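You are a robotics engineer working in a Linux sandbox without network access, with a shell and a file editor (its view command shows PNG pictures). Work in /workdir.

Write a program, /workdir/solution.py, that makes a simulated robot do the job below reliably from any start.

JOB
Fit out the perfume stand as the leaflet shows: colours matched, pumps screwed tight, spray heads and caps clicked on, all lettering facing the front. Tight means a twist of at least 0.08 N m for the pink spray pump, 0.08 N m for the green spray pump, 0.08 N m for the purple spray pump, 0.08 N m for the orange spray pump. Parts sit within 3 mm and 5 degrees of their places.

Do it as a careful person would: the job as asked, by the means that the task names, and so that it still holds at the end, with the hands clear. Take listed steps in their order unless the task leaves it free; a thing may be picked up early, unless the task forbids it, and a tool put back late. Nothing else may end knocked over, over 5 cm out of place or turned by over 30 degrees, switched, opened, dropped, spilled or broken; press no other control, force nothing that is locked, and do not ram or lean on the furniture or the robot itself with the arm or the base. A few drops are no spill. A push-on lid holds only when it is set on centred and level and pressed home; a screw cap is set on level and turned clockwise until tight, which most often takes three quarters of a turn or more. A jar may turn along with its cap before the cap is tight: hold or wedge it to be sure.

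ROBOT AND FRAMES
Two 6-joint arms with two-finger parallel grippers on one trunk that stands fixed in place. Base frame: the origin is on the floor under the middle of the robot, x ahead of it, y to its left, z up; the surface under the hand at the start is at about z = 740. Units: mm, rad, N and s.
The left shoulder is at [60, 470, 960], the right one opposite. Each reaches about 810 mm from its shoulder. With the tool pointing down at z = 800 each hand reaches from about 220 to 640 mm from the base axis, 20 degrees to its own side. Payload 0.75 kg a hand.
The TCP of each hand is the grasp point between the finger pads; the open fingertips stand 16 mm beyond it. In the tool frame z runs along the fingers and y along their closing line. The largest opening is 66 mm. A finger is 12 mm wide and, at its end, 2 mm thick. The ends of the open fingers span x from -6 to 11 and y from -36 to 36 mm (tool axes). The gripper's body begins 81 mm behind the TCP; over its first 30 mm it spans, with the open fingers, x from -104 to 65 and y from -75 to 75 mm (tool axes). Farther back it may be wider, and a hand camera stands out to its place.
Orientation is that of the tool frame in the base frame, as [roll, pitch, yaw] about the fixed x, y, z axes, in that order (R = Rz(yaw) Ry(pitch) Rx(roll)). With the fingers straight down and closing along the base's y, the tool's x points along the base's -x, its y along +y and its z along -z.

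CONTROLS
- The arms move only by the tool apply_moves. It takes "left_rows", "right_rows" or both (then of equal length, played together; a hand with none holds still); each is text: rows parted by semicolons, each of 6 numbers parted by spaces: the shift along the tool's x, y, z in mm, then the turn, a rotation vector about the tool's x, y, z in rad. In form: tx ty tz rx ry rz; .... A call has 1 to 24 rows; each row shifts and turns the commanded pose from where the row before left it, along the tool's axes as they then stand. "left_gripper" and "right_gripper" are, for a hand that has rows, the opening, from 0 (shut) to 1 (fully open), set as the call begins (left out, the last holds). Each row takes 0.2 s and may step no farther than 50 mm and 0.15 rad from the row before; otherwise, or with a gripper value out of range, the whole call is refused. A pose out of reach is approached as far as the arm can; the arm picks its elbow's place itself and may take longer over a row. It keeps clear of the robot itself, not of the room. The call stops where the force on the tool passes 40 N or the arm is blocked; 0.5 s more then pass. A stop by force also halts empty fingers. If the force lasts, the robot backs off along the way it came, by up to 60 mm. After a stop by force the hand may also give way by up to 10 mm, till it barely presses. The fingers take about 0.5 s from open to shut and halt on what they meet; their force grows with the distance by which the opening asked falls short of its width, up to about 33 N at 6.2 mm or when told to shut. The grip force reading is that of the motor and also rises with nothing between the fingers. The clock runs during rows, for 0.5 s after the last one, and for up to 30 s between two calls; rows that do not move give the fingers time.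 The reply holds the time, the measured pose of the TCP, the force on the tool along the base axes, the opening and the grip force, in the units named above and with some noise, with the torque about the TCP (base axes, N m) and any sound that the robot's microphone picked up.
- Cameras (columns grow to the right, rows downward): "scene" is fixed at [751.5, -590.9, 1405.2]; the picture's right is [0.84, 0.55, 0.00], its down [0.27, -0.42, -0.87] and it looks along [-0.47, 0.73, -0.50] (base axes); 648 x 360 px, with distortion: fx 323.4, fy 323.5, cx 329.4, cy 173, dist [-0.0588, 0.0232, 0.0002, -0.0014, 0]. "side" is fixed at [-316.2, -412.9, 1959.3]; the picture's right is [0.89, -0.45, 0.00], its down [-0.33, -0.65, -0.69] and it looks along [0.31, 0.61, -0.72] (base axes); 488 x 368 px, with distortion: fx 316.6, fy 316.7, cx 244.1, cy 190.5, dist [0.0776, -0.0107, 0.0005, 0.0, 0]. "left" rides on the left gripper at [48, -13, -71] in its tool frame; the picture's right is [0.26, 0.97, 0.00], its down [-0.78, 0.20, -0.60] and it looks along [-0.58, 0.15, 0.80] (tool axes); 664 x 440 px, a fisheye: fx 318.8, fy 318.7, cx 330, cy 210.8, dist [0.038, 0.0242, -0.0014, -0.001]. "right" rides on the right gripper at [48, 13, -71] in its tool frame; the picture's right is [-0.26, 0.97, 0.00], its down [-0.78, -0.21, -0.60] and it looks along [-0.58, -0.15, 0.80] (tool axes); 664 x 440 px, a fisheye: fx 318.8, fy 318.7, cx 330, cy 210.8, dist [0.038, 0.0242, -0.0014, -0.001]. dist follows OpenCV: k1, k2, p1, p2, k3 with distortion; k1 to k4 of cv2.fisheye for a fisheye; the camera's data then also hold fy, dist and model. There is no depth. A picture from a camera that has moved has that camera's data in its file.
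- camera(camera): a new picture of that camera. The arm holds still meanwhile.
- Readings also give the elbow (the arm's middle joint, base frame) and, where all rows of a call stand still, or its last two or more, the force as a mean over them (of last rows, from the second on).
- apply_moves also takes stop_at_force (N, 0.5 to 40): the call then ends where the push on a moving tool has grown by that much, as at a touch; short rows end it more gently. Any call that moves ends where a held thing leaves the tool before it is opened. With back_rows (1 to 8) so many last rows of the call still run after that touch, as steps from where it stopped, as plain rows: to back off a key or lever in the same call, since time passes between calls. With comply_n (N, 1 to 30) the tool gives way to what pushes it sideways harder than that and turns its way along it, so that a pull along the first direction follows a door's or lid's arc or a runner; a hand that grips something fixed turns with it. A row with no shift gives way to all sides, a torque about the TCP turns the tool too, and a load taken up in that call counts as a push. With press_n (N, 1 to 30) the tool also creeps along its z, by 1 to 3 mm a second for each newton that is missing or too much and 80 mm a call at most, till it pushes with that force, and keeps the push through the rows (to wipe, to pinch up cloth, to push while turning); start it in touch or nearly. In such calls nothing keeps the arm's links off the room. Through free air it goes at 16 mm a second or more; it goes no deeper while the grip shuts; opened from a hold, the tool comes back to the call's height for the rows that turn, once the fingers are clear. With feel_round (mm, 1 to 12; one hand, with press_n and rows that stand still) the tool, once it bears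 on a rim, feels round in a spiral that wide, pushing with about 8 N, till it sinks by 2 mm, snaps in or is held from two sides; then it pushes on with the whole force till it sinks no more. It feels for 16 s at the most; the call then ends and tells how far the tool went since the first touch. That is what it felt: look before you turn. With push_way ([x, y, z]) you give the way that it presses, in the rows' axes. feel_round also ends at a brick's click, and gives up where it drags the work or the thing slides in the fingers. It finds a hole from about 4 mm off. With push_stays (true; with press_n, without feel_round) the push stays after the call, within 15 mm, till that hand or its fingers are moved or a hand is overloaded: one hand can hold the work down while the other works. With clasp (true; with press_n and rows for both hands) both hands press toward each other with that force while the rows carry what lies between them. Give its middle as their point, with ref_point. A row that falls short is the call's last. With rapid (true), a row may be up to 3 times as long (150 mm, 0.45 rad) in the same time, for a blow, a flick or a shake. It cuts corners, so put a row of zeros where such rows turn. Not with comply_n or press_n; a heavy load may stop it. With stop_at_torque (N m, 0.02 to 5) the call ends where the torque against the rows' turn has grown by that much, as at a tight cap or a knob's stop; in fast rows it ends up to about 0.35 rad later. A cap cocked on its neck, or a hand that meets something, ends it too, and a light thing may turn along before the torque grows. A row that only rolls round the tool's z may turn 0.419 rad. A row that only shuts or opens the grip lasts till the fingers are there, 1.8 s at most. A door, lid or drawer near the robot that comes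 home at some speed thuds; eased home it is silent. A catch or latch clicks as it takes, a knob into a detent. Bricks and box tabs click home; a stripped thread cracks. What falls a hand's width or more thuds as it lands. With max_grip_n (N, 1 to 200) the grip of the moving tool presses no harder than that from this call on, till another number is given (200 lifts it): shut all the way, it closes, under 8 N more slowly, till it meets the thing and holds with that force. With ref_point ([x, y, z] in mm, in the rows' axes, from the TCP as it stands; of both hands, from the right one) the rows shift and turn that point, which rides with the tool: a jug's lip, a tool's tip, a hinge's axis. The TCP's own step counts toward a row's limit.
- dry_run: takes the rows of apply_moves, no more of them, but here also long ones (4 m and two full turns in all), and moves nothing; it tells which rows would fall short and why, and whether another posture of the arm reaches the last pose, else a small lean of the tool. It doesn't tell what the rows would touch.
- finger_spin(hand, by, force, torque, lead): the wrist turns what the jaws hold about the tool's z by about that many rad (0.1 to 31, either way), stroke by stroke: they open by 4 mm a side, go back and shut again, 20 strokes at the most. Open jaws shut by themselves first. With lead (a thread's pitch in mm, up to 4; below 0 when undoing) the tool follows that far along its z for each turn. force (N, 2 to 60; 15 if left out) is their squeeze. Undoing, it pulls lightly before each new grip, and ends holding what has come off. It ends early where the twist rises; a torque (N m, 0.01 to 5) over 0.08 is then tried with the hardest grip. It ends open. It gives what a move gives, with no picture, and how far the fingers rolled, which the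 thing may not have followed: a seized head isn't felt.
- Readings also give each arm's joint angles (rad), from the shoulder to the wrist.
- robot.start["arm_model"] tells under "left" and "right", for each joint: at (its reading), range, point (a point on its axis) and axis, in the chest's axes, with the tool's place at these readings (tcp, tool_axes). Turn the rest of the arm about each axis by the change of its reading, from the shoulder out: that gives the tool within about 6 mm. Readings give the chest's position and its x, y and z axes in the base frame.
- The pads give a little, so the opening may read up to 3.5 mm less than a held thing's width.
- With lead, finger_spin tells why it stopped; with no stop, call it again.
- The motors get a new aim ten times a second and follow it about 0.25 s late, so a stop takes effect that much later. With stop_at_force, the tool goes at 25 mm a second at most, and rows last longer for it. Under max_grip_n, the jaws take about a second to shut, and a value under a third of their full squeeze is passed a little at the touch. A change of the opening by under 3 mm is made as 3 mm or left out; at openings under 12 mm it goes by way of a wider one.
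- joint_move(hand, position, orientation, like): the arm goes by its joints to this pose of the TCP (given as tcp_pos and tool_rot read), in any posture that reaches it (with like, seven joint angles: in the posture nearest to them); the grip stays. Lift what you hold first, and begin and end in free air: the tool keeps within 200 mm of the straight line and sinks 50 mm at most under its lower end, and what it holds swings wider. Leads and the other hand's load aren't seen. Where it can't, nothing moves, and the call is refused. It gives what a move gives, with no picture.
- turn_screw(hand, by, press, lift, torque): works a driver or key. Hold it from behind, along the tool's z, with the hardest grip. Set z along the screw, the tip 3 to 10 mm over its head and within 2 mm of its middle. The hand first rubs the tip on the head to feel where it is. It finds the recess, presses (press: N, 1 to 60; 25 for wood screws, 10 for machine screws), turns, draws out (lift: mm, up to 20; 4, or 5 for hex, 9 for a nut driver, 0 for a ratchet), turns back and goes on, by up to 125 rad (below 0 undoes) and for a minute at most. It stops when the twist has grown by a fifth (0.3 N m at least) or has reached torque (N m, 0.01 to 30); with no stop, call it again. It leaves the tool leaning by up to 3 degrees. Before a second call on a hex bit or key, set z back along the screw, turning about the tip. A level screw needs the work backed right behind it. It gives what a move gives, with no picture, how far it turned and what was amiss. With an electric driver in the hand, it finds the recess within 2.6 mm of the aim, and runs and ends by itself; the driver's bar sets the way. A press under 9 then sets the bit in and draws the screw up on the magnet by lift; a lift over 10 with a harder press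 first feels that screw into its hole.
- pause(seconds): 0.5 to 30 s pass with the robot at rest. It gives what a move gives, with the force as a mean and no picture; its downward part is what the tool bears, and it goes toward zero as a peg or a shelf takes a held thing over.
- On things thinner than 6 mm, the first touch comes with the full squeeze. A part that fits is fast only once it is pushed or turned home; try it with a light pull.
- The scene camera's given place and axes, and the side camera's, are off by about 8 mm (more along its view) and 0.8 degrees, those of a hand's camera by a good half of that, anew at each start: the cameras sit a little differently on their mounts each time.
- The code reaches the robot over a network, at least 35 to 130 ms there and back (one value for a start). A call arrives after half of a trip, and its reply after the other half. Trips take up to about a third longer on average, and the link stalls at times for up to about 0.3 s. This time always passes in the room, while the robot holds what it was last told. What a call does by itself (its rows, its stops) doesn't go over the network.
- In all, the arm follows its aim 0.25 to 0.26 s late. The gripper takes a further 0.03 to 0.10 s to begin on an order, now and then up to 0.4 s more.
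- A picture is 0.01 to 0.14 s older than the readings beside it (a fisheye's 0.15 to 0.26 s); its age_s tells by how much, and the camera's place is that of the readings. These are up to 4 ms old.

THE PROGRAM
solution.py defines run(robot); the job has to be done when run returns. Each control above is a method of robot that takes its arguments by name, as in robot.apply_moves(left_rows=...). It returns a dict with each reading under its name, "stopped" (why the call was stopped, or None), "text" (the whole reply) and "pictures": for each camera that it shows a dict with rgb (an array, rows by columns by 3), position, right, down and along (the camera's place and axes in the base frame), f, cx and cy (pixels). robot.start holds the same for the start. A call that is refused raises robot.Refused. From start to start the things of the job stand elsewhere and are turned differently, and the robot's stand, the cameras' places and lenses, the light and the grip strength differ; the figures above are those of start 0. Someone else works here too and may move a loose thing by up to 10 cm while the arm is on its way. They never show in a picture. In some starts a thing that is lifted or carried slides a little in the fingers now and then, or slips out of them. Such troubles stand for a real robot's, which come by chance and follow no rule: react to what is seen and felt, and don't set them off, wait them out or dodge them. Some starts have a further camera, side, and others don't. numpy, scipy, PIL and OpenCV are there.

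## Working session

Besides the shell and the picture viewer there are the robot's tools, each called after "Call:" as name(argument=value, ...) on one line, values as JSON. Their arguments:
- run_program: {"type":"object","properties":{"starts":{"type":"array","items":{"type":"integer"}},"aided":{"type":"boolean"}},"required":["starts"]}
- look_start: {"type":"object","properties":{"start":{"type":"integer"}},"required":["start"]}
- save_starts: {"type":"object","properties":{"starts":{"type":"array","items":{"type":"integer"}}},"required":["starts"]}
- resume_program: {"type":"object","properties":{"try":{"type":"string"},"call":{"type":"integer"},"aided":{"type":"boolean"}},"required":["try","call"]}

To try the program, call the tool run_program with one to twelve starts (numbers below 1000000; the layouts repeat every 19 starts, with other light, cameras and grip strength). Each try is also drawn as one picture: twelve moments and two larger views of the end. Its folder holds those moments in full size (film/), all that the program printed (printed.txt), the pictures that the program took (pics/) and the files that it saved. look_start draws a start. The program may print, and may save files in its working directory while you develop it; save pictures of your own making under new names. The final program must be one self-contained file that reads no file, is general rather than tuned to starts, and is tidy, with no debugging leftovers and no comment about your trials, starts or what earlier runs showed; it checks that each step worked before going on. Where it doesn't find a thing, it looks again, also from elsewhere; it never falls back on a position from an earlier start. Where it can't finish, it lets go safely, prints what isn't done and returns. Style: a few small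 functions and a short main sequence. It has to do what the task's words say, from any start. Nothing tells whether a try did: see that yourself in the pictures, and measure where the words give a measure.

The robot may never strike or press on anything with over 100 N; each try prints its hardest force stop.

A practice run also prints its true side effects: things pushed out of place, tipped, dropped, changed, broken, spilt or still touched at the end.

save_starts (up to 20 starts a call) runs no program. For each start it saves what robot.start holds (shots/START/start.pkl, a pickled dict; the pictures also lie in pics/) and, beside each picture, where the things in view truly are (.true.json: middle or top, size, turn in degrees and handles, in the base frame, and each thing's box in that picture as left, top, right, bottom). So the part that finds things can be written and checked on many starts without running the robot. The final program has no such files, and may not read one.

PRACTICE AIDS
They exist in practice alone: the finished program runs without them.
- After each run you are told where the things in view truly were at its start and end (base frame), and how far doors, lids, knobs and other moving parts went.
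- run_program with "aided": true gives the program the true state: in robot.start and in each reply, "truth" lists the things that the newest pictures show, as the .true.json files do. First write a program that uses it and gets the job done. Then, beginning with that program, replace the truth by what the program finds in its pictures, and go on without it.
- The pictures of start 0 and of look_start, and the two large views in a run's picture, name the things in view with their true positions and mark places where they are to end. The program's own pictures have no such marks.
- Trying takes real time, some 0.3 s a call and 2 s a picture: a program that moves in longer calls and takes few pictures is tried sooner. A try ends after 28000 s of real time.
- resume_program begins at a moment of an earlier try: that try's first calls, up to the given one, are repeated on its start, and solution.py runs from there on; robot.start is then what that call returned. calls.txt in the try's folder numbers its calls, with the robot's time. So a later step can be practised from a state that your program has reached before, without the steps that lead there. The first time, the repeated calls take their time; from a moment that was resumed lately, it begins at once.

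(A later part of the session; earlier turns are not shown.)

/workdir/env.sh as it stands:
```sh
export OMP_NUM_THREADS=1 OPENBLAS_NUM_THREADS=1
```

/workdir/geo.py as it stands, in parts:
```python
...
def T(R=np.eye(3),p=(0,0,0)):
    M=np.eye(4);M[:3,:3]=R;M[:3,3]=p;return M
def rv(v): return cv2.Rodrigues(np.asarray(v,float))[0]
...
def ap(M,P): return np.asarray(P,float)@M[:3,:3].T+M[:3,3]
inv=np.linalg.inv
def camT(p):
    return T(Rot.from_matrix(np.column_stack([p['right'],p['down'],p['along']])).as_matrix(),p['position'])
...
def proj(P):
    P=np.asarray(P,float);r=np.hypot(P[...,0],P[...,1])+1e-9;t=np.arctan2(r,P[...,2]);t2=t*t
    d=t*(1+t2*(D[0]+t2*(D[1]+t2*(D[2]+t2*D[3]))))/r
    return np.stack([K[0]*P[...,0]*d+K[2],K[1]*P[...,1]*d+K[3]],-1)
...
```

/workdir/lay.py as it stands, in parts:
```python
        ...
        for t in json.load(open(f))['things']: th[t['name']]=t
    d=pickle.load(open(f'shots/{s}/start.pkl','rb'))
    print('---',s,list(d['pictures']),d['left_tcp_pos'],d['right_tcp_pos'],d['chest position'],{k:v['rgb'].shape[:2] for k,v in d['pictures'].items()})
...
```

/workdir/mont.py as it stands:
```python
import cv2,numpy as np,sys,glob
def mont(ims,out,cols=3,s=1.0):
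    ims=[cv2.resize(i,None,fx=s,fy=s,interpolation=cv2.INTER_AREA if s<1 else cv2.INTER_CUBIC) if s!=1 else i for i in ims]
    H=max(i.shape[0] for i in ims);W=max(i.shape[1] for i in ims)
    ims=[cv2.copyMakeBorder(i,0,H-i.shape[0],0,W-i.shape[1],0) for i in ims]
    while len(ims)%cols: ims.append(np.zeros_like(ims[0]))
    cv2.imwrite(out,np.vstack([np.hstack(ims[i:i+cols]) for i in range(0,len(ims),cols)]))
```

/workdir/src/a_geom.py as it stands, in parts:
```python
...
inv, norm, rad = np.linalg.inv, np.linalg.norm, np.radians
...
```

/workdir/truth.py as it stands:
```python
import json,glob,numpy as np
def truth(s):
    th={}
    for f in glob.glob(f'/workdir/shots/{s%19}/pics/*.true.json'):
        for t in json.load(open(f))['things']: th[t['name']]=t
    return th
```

View /workdir/v/a.png

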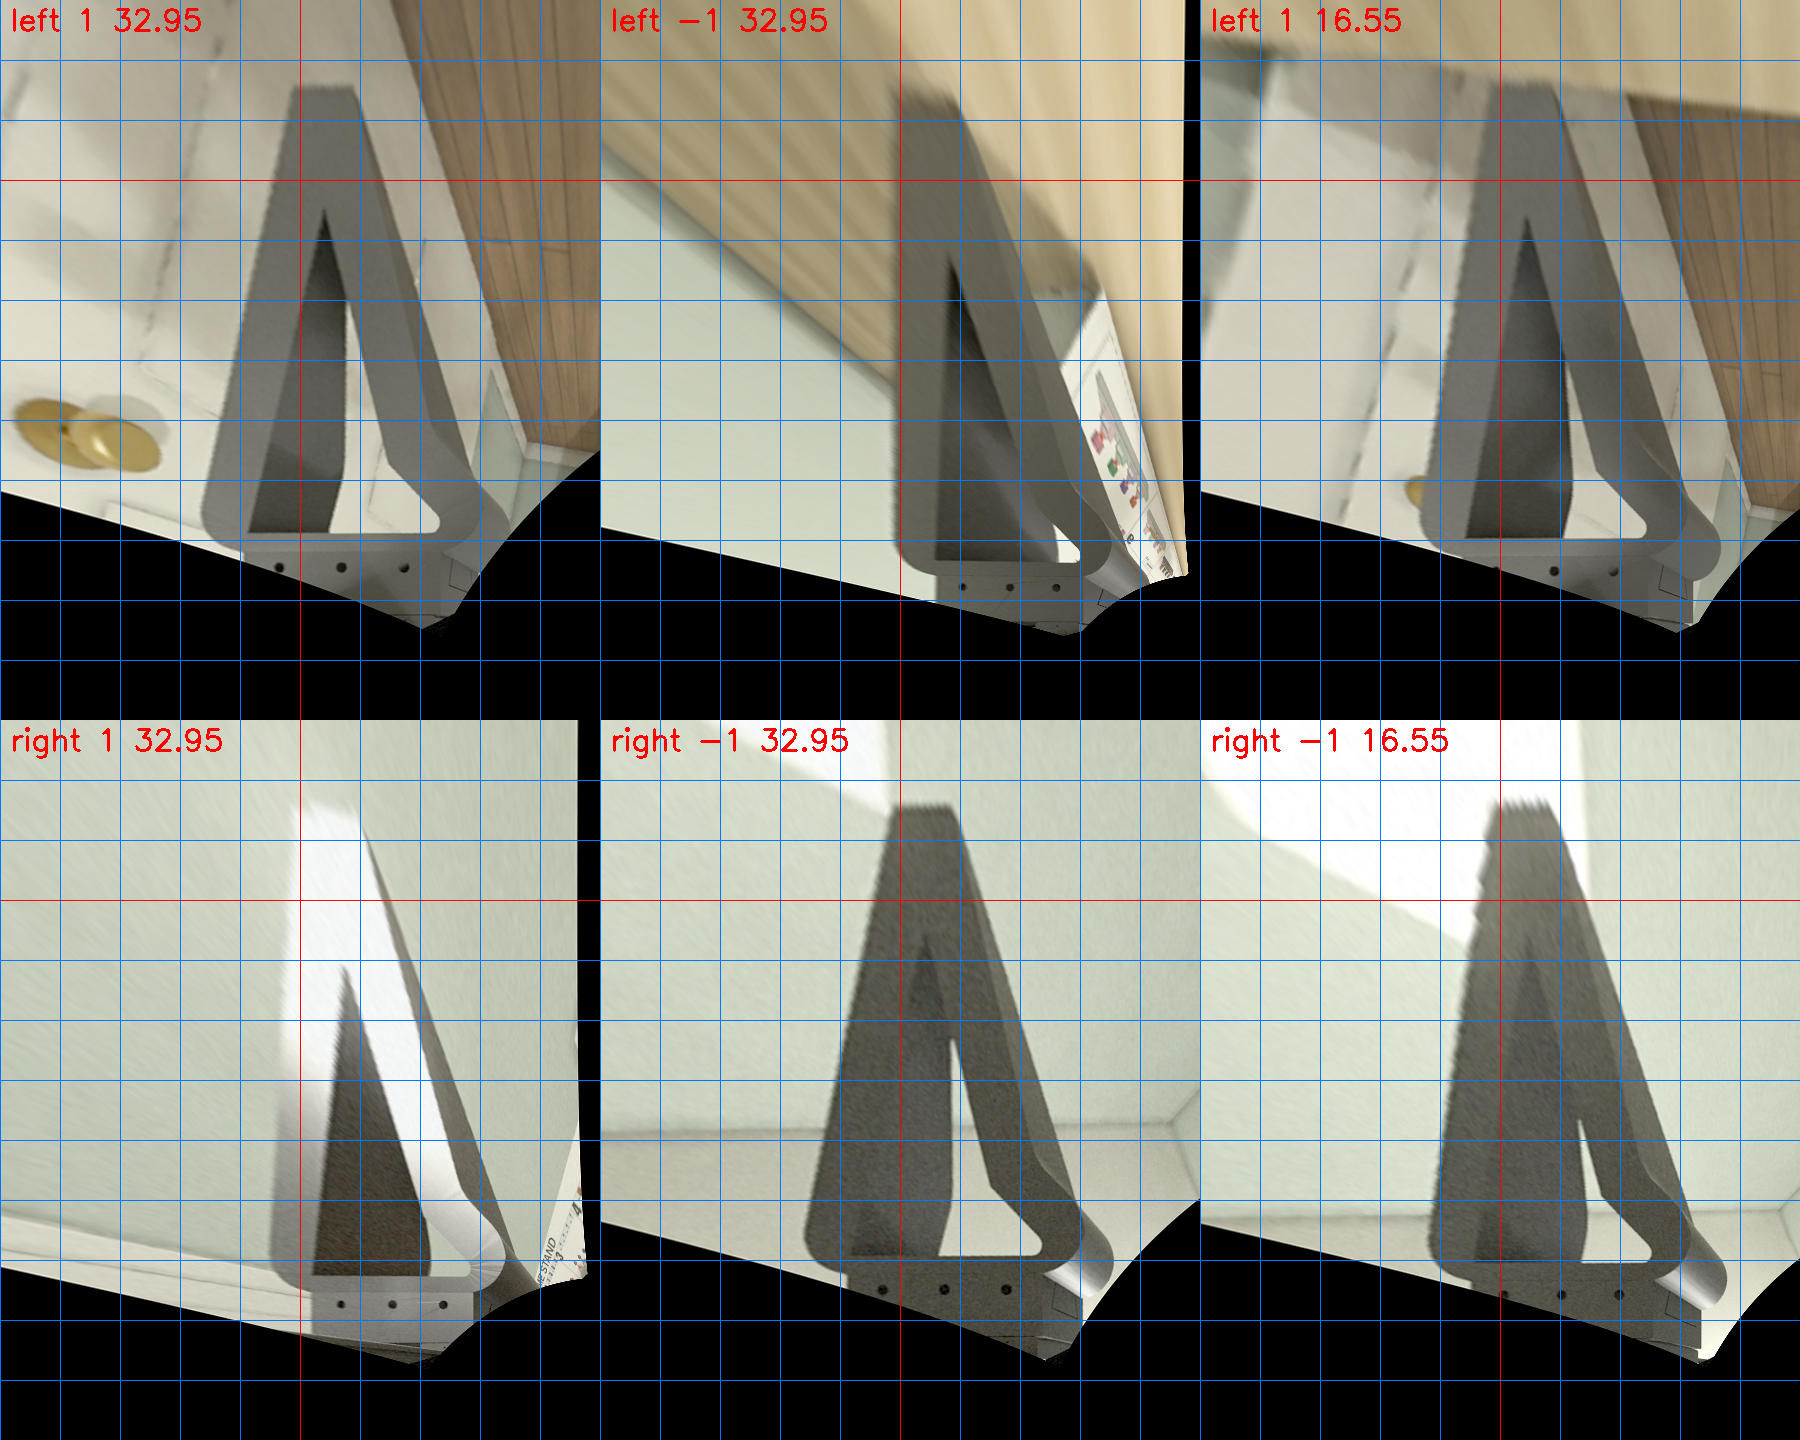

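```bash
cd /workdir; . env.sh; df -h . | tail -1; ls runs/005_start4/pics | head -4; cat runs/005_start4/pics/$(ls runs/005_start4/pics | grep json | head -1); cat > fingerfit.py <<'E'
from geo import *
L=pickle.load(open('runs/005_start4/log.pkl','rb'))
XC={h:pickle.load(open(f'X_4_{h}.pkl','rb')) for h in ('left','right')}
def srch(img,uv,n,reach):
    t=np.c_[n[:,1],-n[:,0]];o=np.arange(-reach-1,reach+1.01,.5);prof=0
    for s in (-1.5,0,1.5):
        q=(uv[:,None]+o[None,:,None]*n[:,None]+s*t[:,None]).astype('f4');prof=prof+cv2.remap(img,q[...,0],q[...,1],cv2.INTER_LINEAR)/3
    s=np.maximum((prof[:,4:]-prof[:,:-4]).mean(2),0);o=o[2:-2]
    k=np.argmax(s[:,1:-1],1)+1;i=np.arange(len(k));a,b,c=s[i,k-1],s[i,k],s[i,k+1]
    d=o[k]+.25*np.clip((a-c)/(a-2*b+c-1e-9),-1,1)
    return uv+d[:,None]*n,np.clip((b-8)/15,0,1)
def lines(p):
    A=(np.array([p[0],p[1],15.8]),np.array([p[2],p[3],-45]));C=(np.array([p[4],p[5],15.8]),np.array([p[6],p[7],-42]))
    B=(np.array([p[0],p[1],p[8]]),np.array([p[4],p[1],p[8]]))
    return [(A,np.linspace(.03,1,24)),(C,np.linspace(.03,.55,16)),(B,np.linspace(.3,.7,3))]
def pts(x,h,w,side):
    Xc=XC[h]@T(rv(x[9:][(3 if h=='left' else 9):][:3]*.01),x[9:][(0 if h=='left' else 6):][:3]);U=[];N=[]
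    for (a,b),s in lines(x[:9]):
        f=lambda s:proj(ap(inv(Xc),((a+s[:,None]*(b-a))+[0,w,0])*[1,side,1]))
        u=f(s);t=f(s+.01)-u;t/=np.linalg.norm(t,axis=1)[:,None];n=np.c_[-t[:,1],t[:,0]]
        c=proj(ap(inv(Xc),np.array([2,w+4,-12])*[1,side,1]));n*=np.sign(((u-c)*n).sum(1).mean());U.append(u);N.append(n)
    return np.vstack(U),np.vstack(N)
x=np.r_[-1.3,0,-20,6,8.7,1,20,19,15.8,np.zeros(12)];x0=x.copy()
sig=np.r_[3,3,5,5,3,3,5,9,.3,[.5,.5,.7,.3,.3,.3]*2]
use=[(i,s) for i in (7,8,9,10,13,14,15,16) for s in (1,-1) if not (i in(9,10) and s==-1) and not (i in (16,) and s==1)]
imgs={i:cv2.GaussianBlur(L[i][1]['pictures'][L[i][0]]['rgb'].astype('f4'),(0,0),.7) for i,s in use}
for reach in (14,10,6,4,3,2):
    obs=[]
    for i,s in use:
        h=L[i][0];w=L[i][2][h+'_opening']/2;u,n=pts(x,h,w,s);obs.append((h,w,s,n,*srch(imgs[i],u,n,reach)))
    f=lambda x:np.r_[np.concatenate([((pts(x,h,w,s)[0]-q)*n).sum(1)*wt for h,w,s,n,q,wt in obs]),(x-x0)/sig]
    r=least_squares(f,x,loss='cauchy',f_scale=max(1,reach/3),max_nfev=10);x=r.x
    print(reach,x,np.median(abs(r.fun)))
for (i,s),e in zip(use,r.fun[:-21].reshape(len(use),-1)): print(i,s,e[[2,8,14,22]],e[[25,31,38]],e[-3:])
o=[]
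for i in (7,9,13,15):
    h=L[i][0];im=cv2.resize(L[i][1]['pictures'][h]['rgb'][100:340,100:560,::-1],None,fx=2,fy=2,interpolation=cv2.INTER_CUBIC)
    for s in (1,-1):
        for u in pts(x,h,L[i][2][h+'_opening']/2,s)[0]: cv2.circle(im,tuple(np.round((u-100+.5)*2-.5).astype(int)),1,(0,0,255),-1)
    o.append(im)
mont(o,'v/a.png',2,1)
E
timeout 300 python fingerfit.py
```

```text
/dev/vda        252G  1.8G   80G   3% /
000_left.json
000_left.png
000_right.json
000_right.png
{"position": [306.7, 9.1, 1030.7], "right": [-0.2543, 0.967, 0.0141], "down": [0.7808, 0.1967, 0.593], "along": [0.5705, 0.1619, -0.8051], "f": 318.8, "cx": 330.0, "cy": 210.8, "fy": 318.7, "dist": [0.038, 0.0242, -0.0014, -0.001], "model": "fisheye", "age_s": 0.163}14 [ -1.71   0.58 -23.45   6.5    9.02  -0.94  20.92  22.47  15.82  -0.42   1.14  -2.19  -0.01   0.28   0.04  -0.87  -0.96   5.37  -0.25  -0.54  -0.48] 0.7368145477248117
10 [ -2.03   0.51 -24.73   6.64   8.51  -0.95  19.68  26.6   15.89  -0.37   1.19  -1.33   0.18   0.14   0.37  -0.38  -1.2    6.25  -0.69  -1.05  -0.76] 0.6089705744539134
6 [ -2.62   0.45 -24.6    6.48   7.99  -0.68  19.54  25.62  15.91  -0.43   1.44  -1.     0.08   0.07   0.25  -0.78  -0.53   6.5   -0.31  -0.51  -0.62] 0.5617590706415028
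4 [ -2.18   0.46 -24.8    6.78   8.16   0.42  19.62  26.84  15.86  -0.27   1.02  -1.35   0.05   0.01   0.44  -1.04  -0.36   4.55  -0.14  -0.05  -0.61] 0.4525583335340129
3 [ -1.71   0.56 -24.32   6.92   8.62   0.73  20.16  26.66  15.82  -0.08   0.73  -2.18   0.02  -0.06   0.44  -1.21  -0.33   3.02  -0.02   0.13  -0.54] 0.3426830592369514
2 [ -1.62   0.61 -24.02   6.84   8.7    0.75  20.3   26.52  15.81  -0.03   0.73  -2.39   0.04  -0.08   0.42  -1.2   -0.3    2.55  -0.04   0.13  -0.51] 0.31181881785656096
7 1 [0.72 0.87 1.13 1.48] [-0.24  0.   -0.21] [1.16 1.21 1.21]
7 -1 [-0.13 -0.07 -0.49  0.05] [-0.48 -0.39 -0.04] [0.25 0.75 0.54]
8 1 [-0.12 -0.01  0.57  0.66] [-0.09 -0.03  0.1 ] [0.36 0.37 0.42]
8 -1 [-0.59 -0.72 -0.93 -0.88] [-0.44 -0.44 -0.98] [-0.45 -0.17 -0.24]
9 1 [-0.65 -0.54 -0.49 -0.31] [0.14 0.22 0.17] [-0.64 -0.43 -0.76]
10 1 [-1.03 -0.98 -0.74 -0.53] [0.33 0.27 0.37] [-0.57 -0.58 -0.64]
13 1 [ 0.  0. -0.  0.] [0.16 0.07 0.01] [ 0.  0. -0.]
13 -1 [-0.28 -0.15 -0.4  -0.46] [0.13 0.13 0.37] [-0.68 -0.67 -0.7 ]
14 1 [0.08 1.06 0.   0.  ] [0.12 0.34 0.28] [0.   0.   1.51]
14 -1 [ 0.19  0.1   0.   -0.26] [-0.24 -0.08  0.16] [-0.25 -0.09 -0.5 ]
15 1 [0.   0.71 0.71 1.12] [0.36 0.36 0.3 ] [-0.    0.96  0.17]
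15 -1 [ 0.7   0.05 -0.08 -0.12] [-0.18 -0.32 -0.36] [0.04 0.08 0.15]
16 -1 [1.19 1.02 0.75 0.94] [-0.81 -0.71 -0.84] [0.54 0.43 0.63]
```

View /workdir/v/a.png

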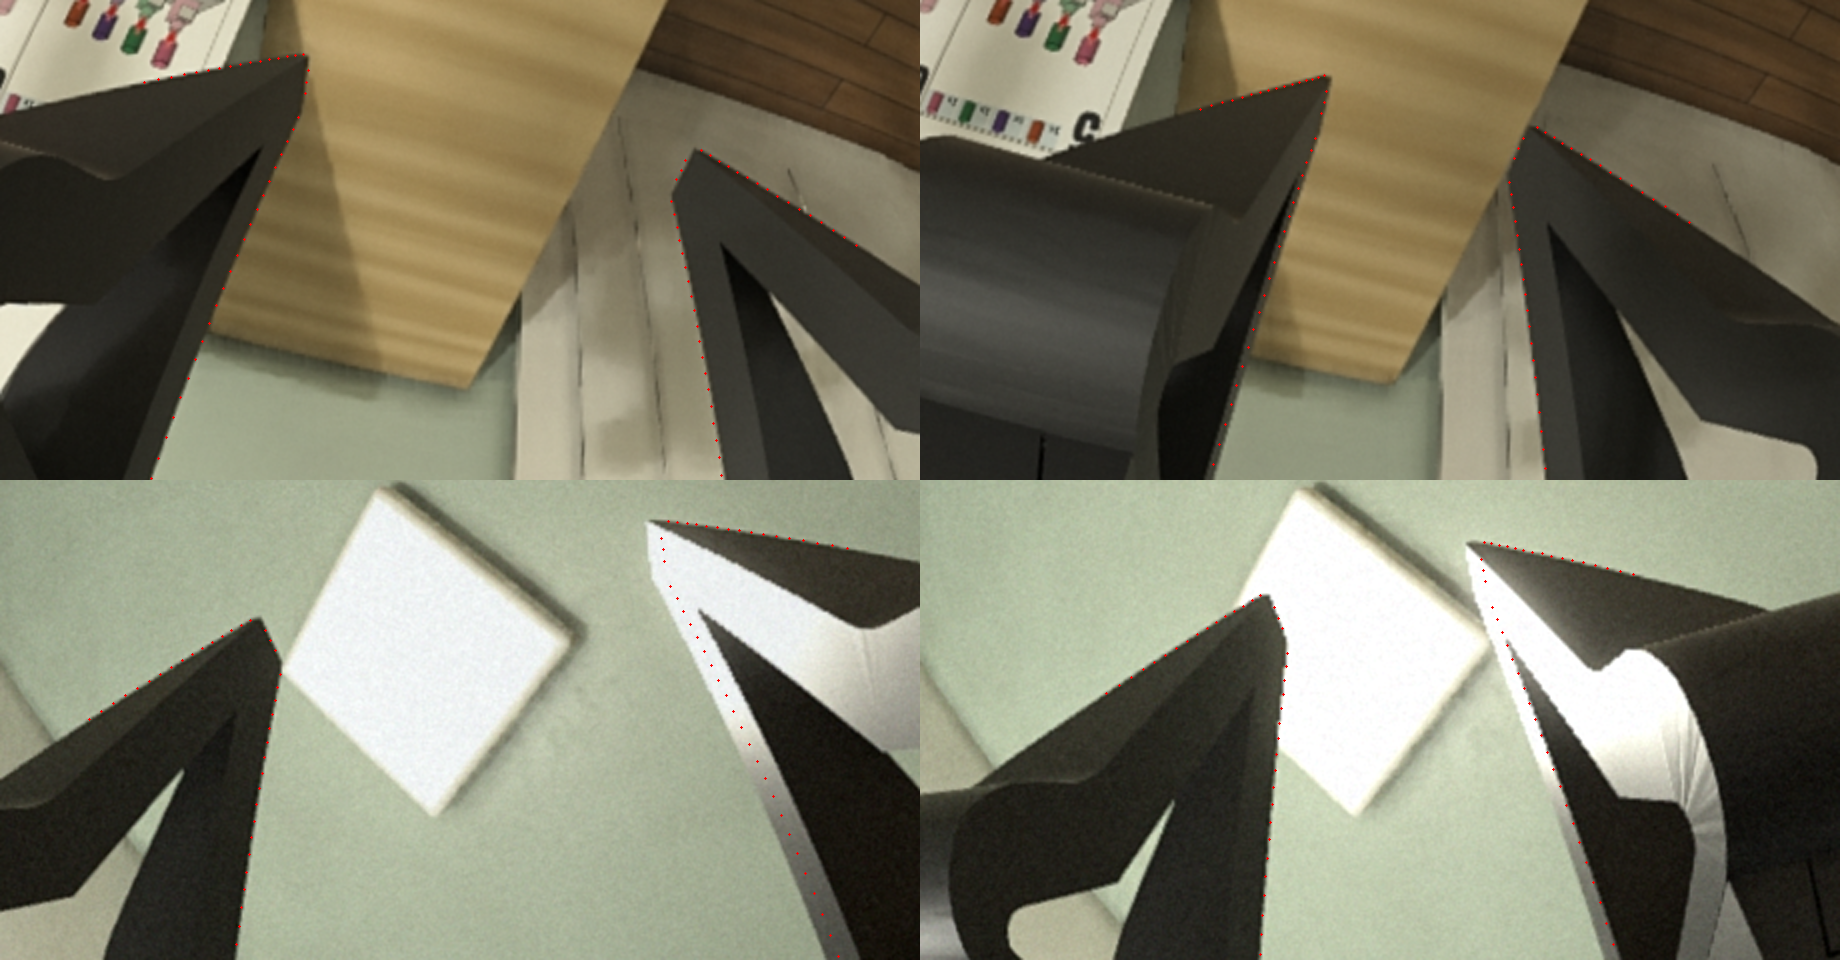

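```bash
cd /workdir; . env.sh; sed -i 's/s=np.maximum((prof\[:,4:\]-prof\[:,:-4\]).mean(2),0)/s=abs((prof[:,4:]-prof[:,:-4]).mean(2))/; s/x=np.r_\[-1.3,0,-20,6,8.7,1,20,19,15.8/x=np.r_[-1.5,0.3,-21,6,8.7,.5,20.3,26.5,15.8/; s/for reach in (14,10,6,4,3,2)/for reach in (6,5,4,3,2)/' fingerfit.py; timeout 300 python fingerfit.py
```

```text
6 [ -1.27  -0.09 -23.1    6.09   8.66   1.18  20.1   27.86  15.73   0.19  -0.24   0.13  -0.12  -0.12   0.49  -0.2    0.16   0.35   0.19   0.07   0.18] 0.14401281999809684
5 [ -1.17  -0.17 -23.09   6.04   8.52   1.91  20.47  26.59  15.71   0.24  -0.32   0.34  -0.08  -0.15   0.51  -0.09   0.09   0.5    0.2   -0.02   0.25] 0.11544891101505365
4 [ -1.15  -0.19 -23.09   6.04   8.51   1.98  20.51  26.41  15.7    0.23  -0.31   0.37  -0.06  -0.13   0.51  -0.05   0.05   0.53   0.16  -0.05   0.28] 0.10918300647366352
3 [ -1.16  -0.19 -23.13   6.05   8.51   1.99  20.49  26.42  15.71   0.23  -0.31   0.4   -0.05  -0.14   0.53  -0.04   0.04   0.57   0.16  -0.06   0.28] 0.10213459793921299
2 [ -1.16  -0.19 -23.12   6.04   8.51   1.99  20.5   26.4   15.71   0.24  -0.31   0.39  -0.05  -0.14   0.53  -0.04   0.05   0.56   0.16  -0.06   0.28] 0.10477768390309777
7 1 [0.17 0.1  0.03 0.06] [-0.23 -0.04 -0.15] [0.25 0.25 0.29]
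7 -1 [-0.04 -0.01 -0.07  0.05] [ 0.01 -1.23  0.26] [0.01 0.4  0.27]
8 1 [-0.12 -0.14 -0.07  0.01] [ 0.09 -0.07 -0.41] [-0.01 -0.01  0.02]
8 -1 [0.05 0.03 0.01 0.02] [ 0.1  -0.07  0.02] [0.11 0.39 0.2 ]
9 1 [-0.1  -0.13 -0.23 -0.15] [0.1  0.18 0.04] [-0.4  -0.04 -0.47]
10 1 [0.14 0.18 0.11 0.01] [ 0.05  0.04 -0.03] [0.37 0.38 0.26]
13 1 [ 0.17 -0.04  0.    0.06] [-0.3  -0.06  0.29] [0.22 0.01 0.54]
13 -1 [-0.01  0.02  0.    0.26] [-0.02 -0.23 -0.18] [-0.16 -0.21 -0.26]
14 1 [-0.07 -0.08  0.06  0.05] [-0.37  0.02 -0.01] [-0.17  0.11  0.25]
14 -1 [ 0.16 -0.1  -0.07  0.26] [0.05 0.   0.02] [-0.02  0.08 -0.24]
15 1 [-0.37 -0.38  0.02 -0.06] [-0.29 -0.21 -0.16] [-0.15 -0.25  0.02]
15 -1 [ 0.38 -0.07 -0.29 -0.05] [0.54 0.11 0.01] [-0.09 -0.07 -0.02]
16 -1 [0.45 0.51 0.31 0.09] [0.47 0.47 0.02] [0.13 0.01 0.14]
```

```bash
cd /workdir; . env.sh; cat > top.py <<'E'
from geo import *
from truth import truth
o=[]
for s in range(19):
    st=pickle.load(open(f'shots/{s}/start.pkl','rb'));p=st['pictures']['scene']
    Ys,Xs=np.meshgrid(np.arange(650,-550,-2.5),np.arange(950,50,-2.5));P=ap(inv(camT(p)),np.stack([Xs,Ys,Xs*0+740],-1))
    if p.get('model')=='fisheye': uv=cv2.fisheye.projectPoints(P.reshape(1,-1,3),np.zeros(3),np.zeros(3),np.array([[p['f'],0,p['cx']],[0,p.get('fy',p['f']),p['cy']],[0,0,1]]),np.array(p['dist']))[0]
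    else: uv=cv2.projectPoints(P.reshape(-1,3),np.zeros(3),np.zeros(3),np.array([[p['f'],0,p['cx']],[0,p.get('fy',p['f']),p['cy']],[0,0,1]]),np.array(p.get('dist',[0.]*5)))[0]
    uv=uv.reshape(*Xs.shape,2).astype('f4');im=cv2.remap(p['rgb'][...,::-1].copy(),uv[...,0],uv[...,1],cv2.INTER_CUBIC)
    for x in range(200,900,100): cv2.line(im,(0,int((950-x)/2.5)),(14,int((950-x)/2.5)),(0,0,255),1);cv2.putText(im,str(x),(14,int((950-x)/2.5)+4),0,.35,(0,0,255))
    for y in range(-400,601,200): cv2.line(im,(int((650-y)/2.5),345),(int((650-y)/2.5),360),(0,0,255),1);cv2.putText(im,str(y),(int((650-y)/2.5)-10,340),0,.35,(0,0,255))
    cv2.putText(im,str(s),(430,25),0,.8,(0,0,255),2);o.append(im)
mont(o,'v/a.png',4,1)
E
timeout 200 python top.py
```

```text
(no output)
```

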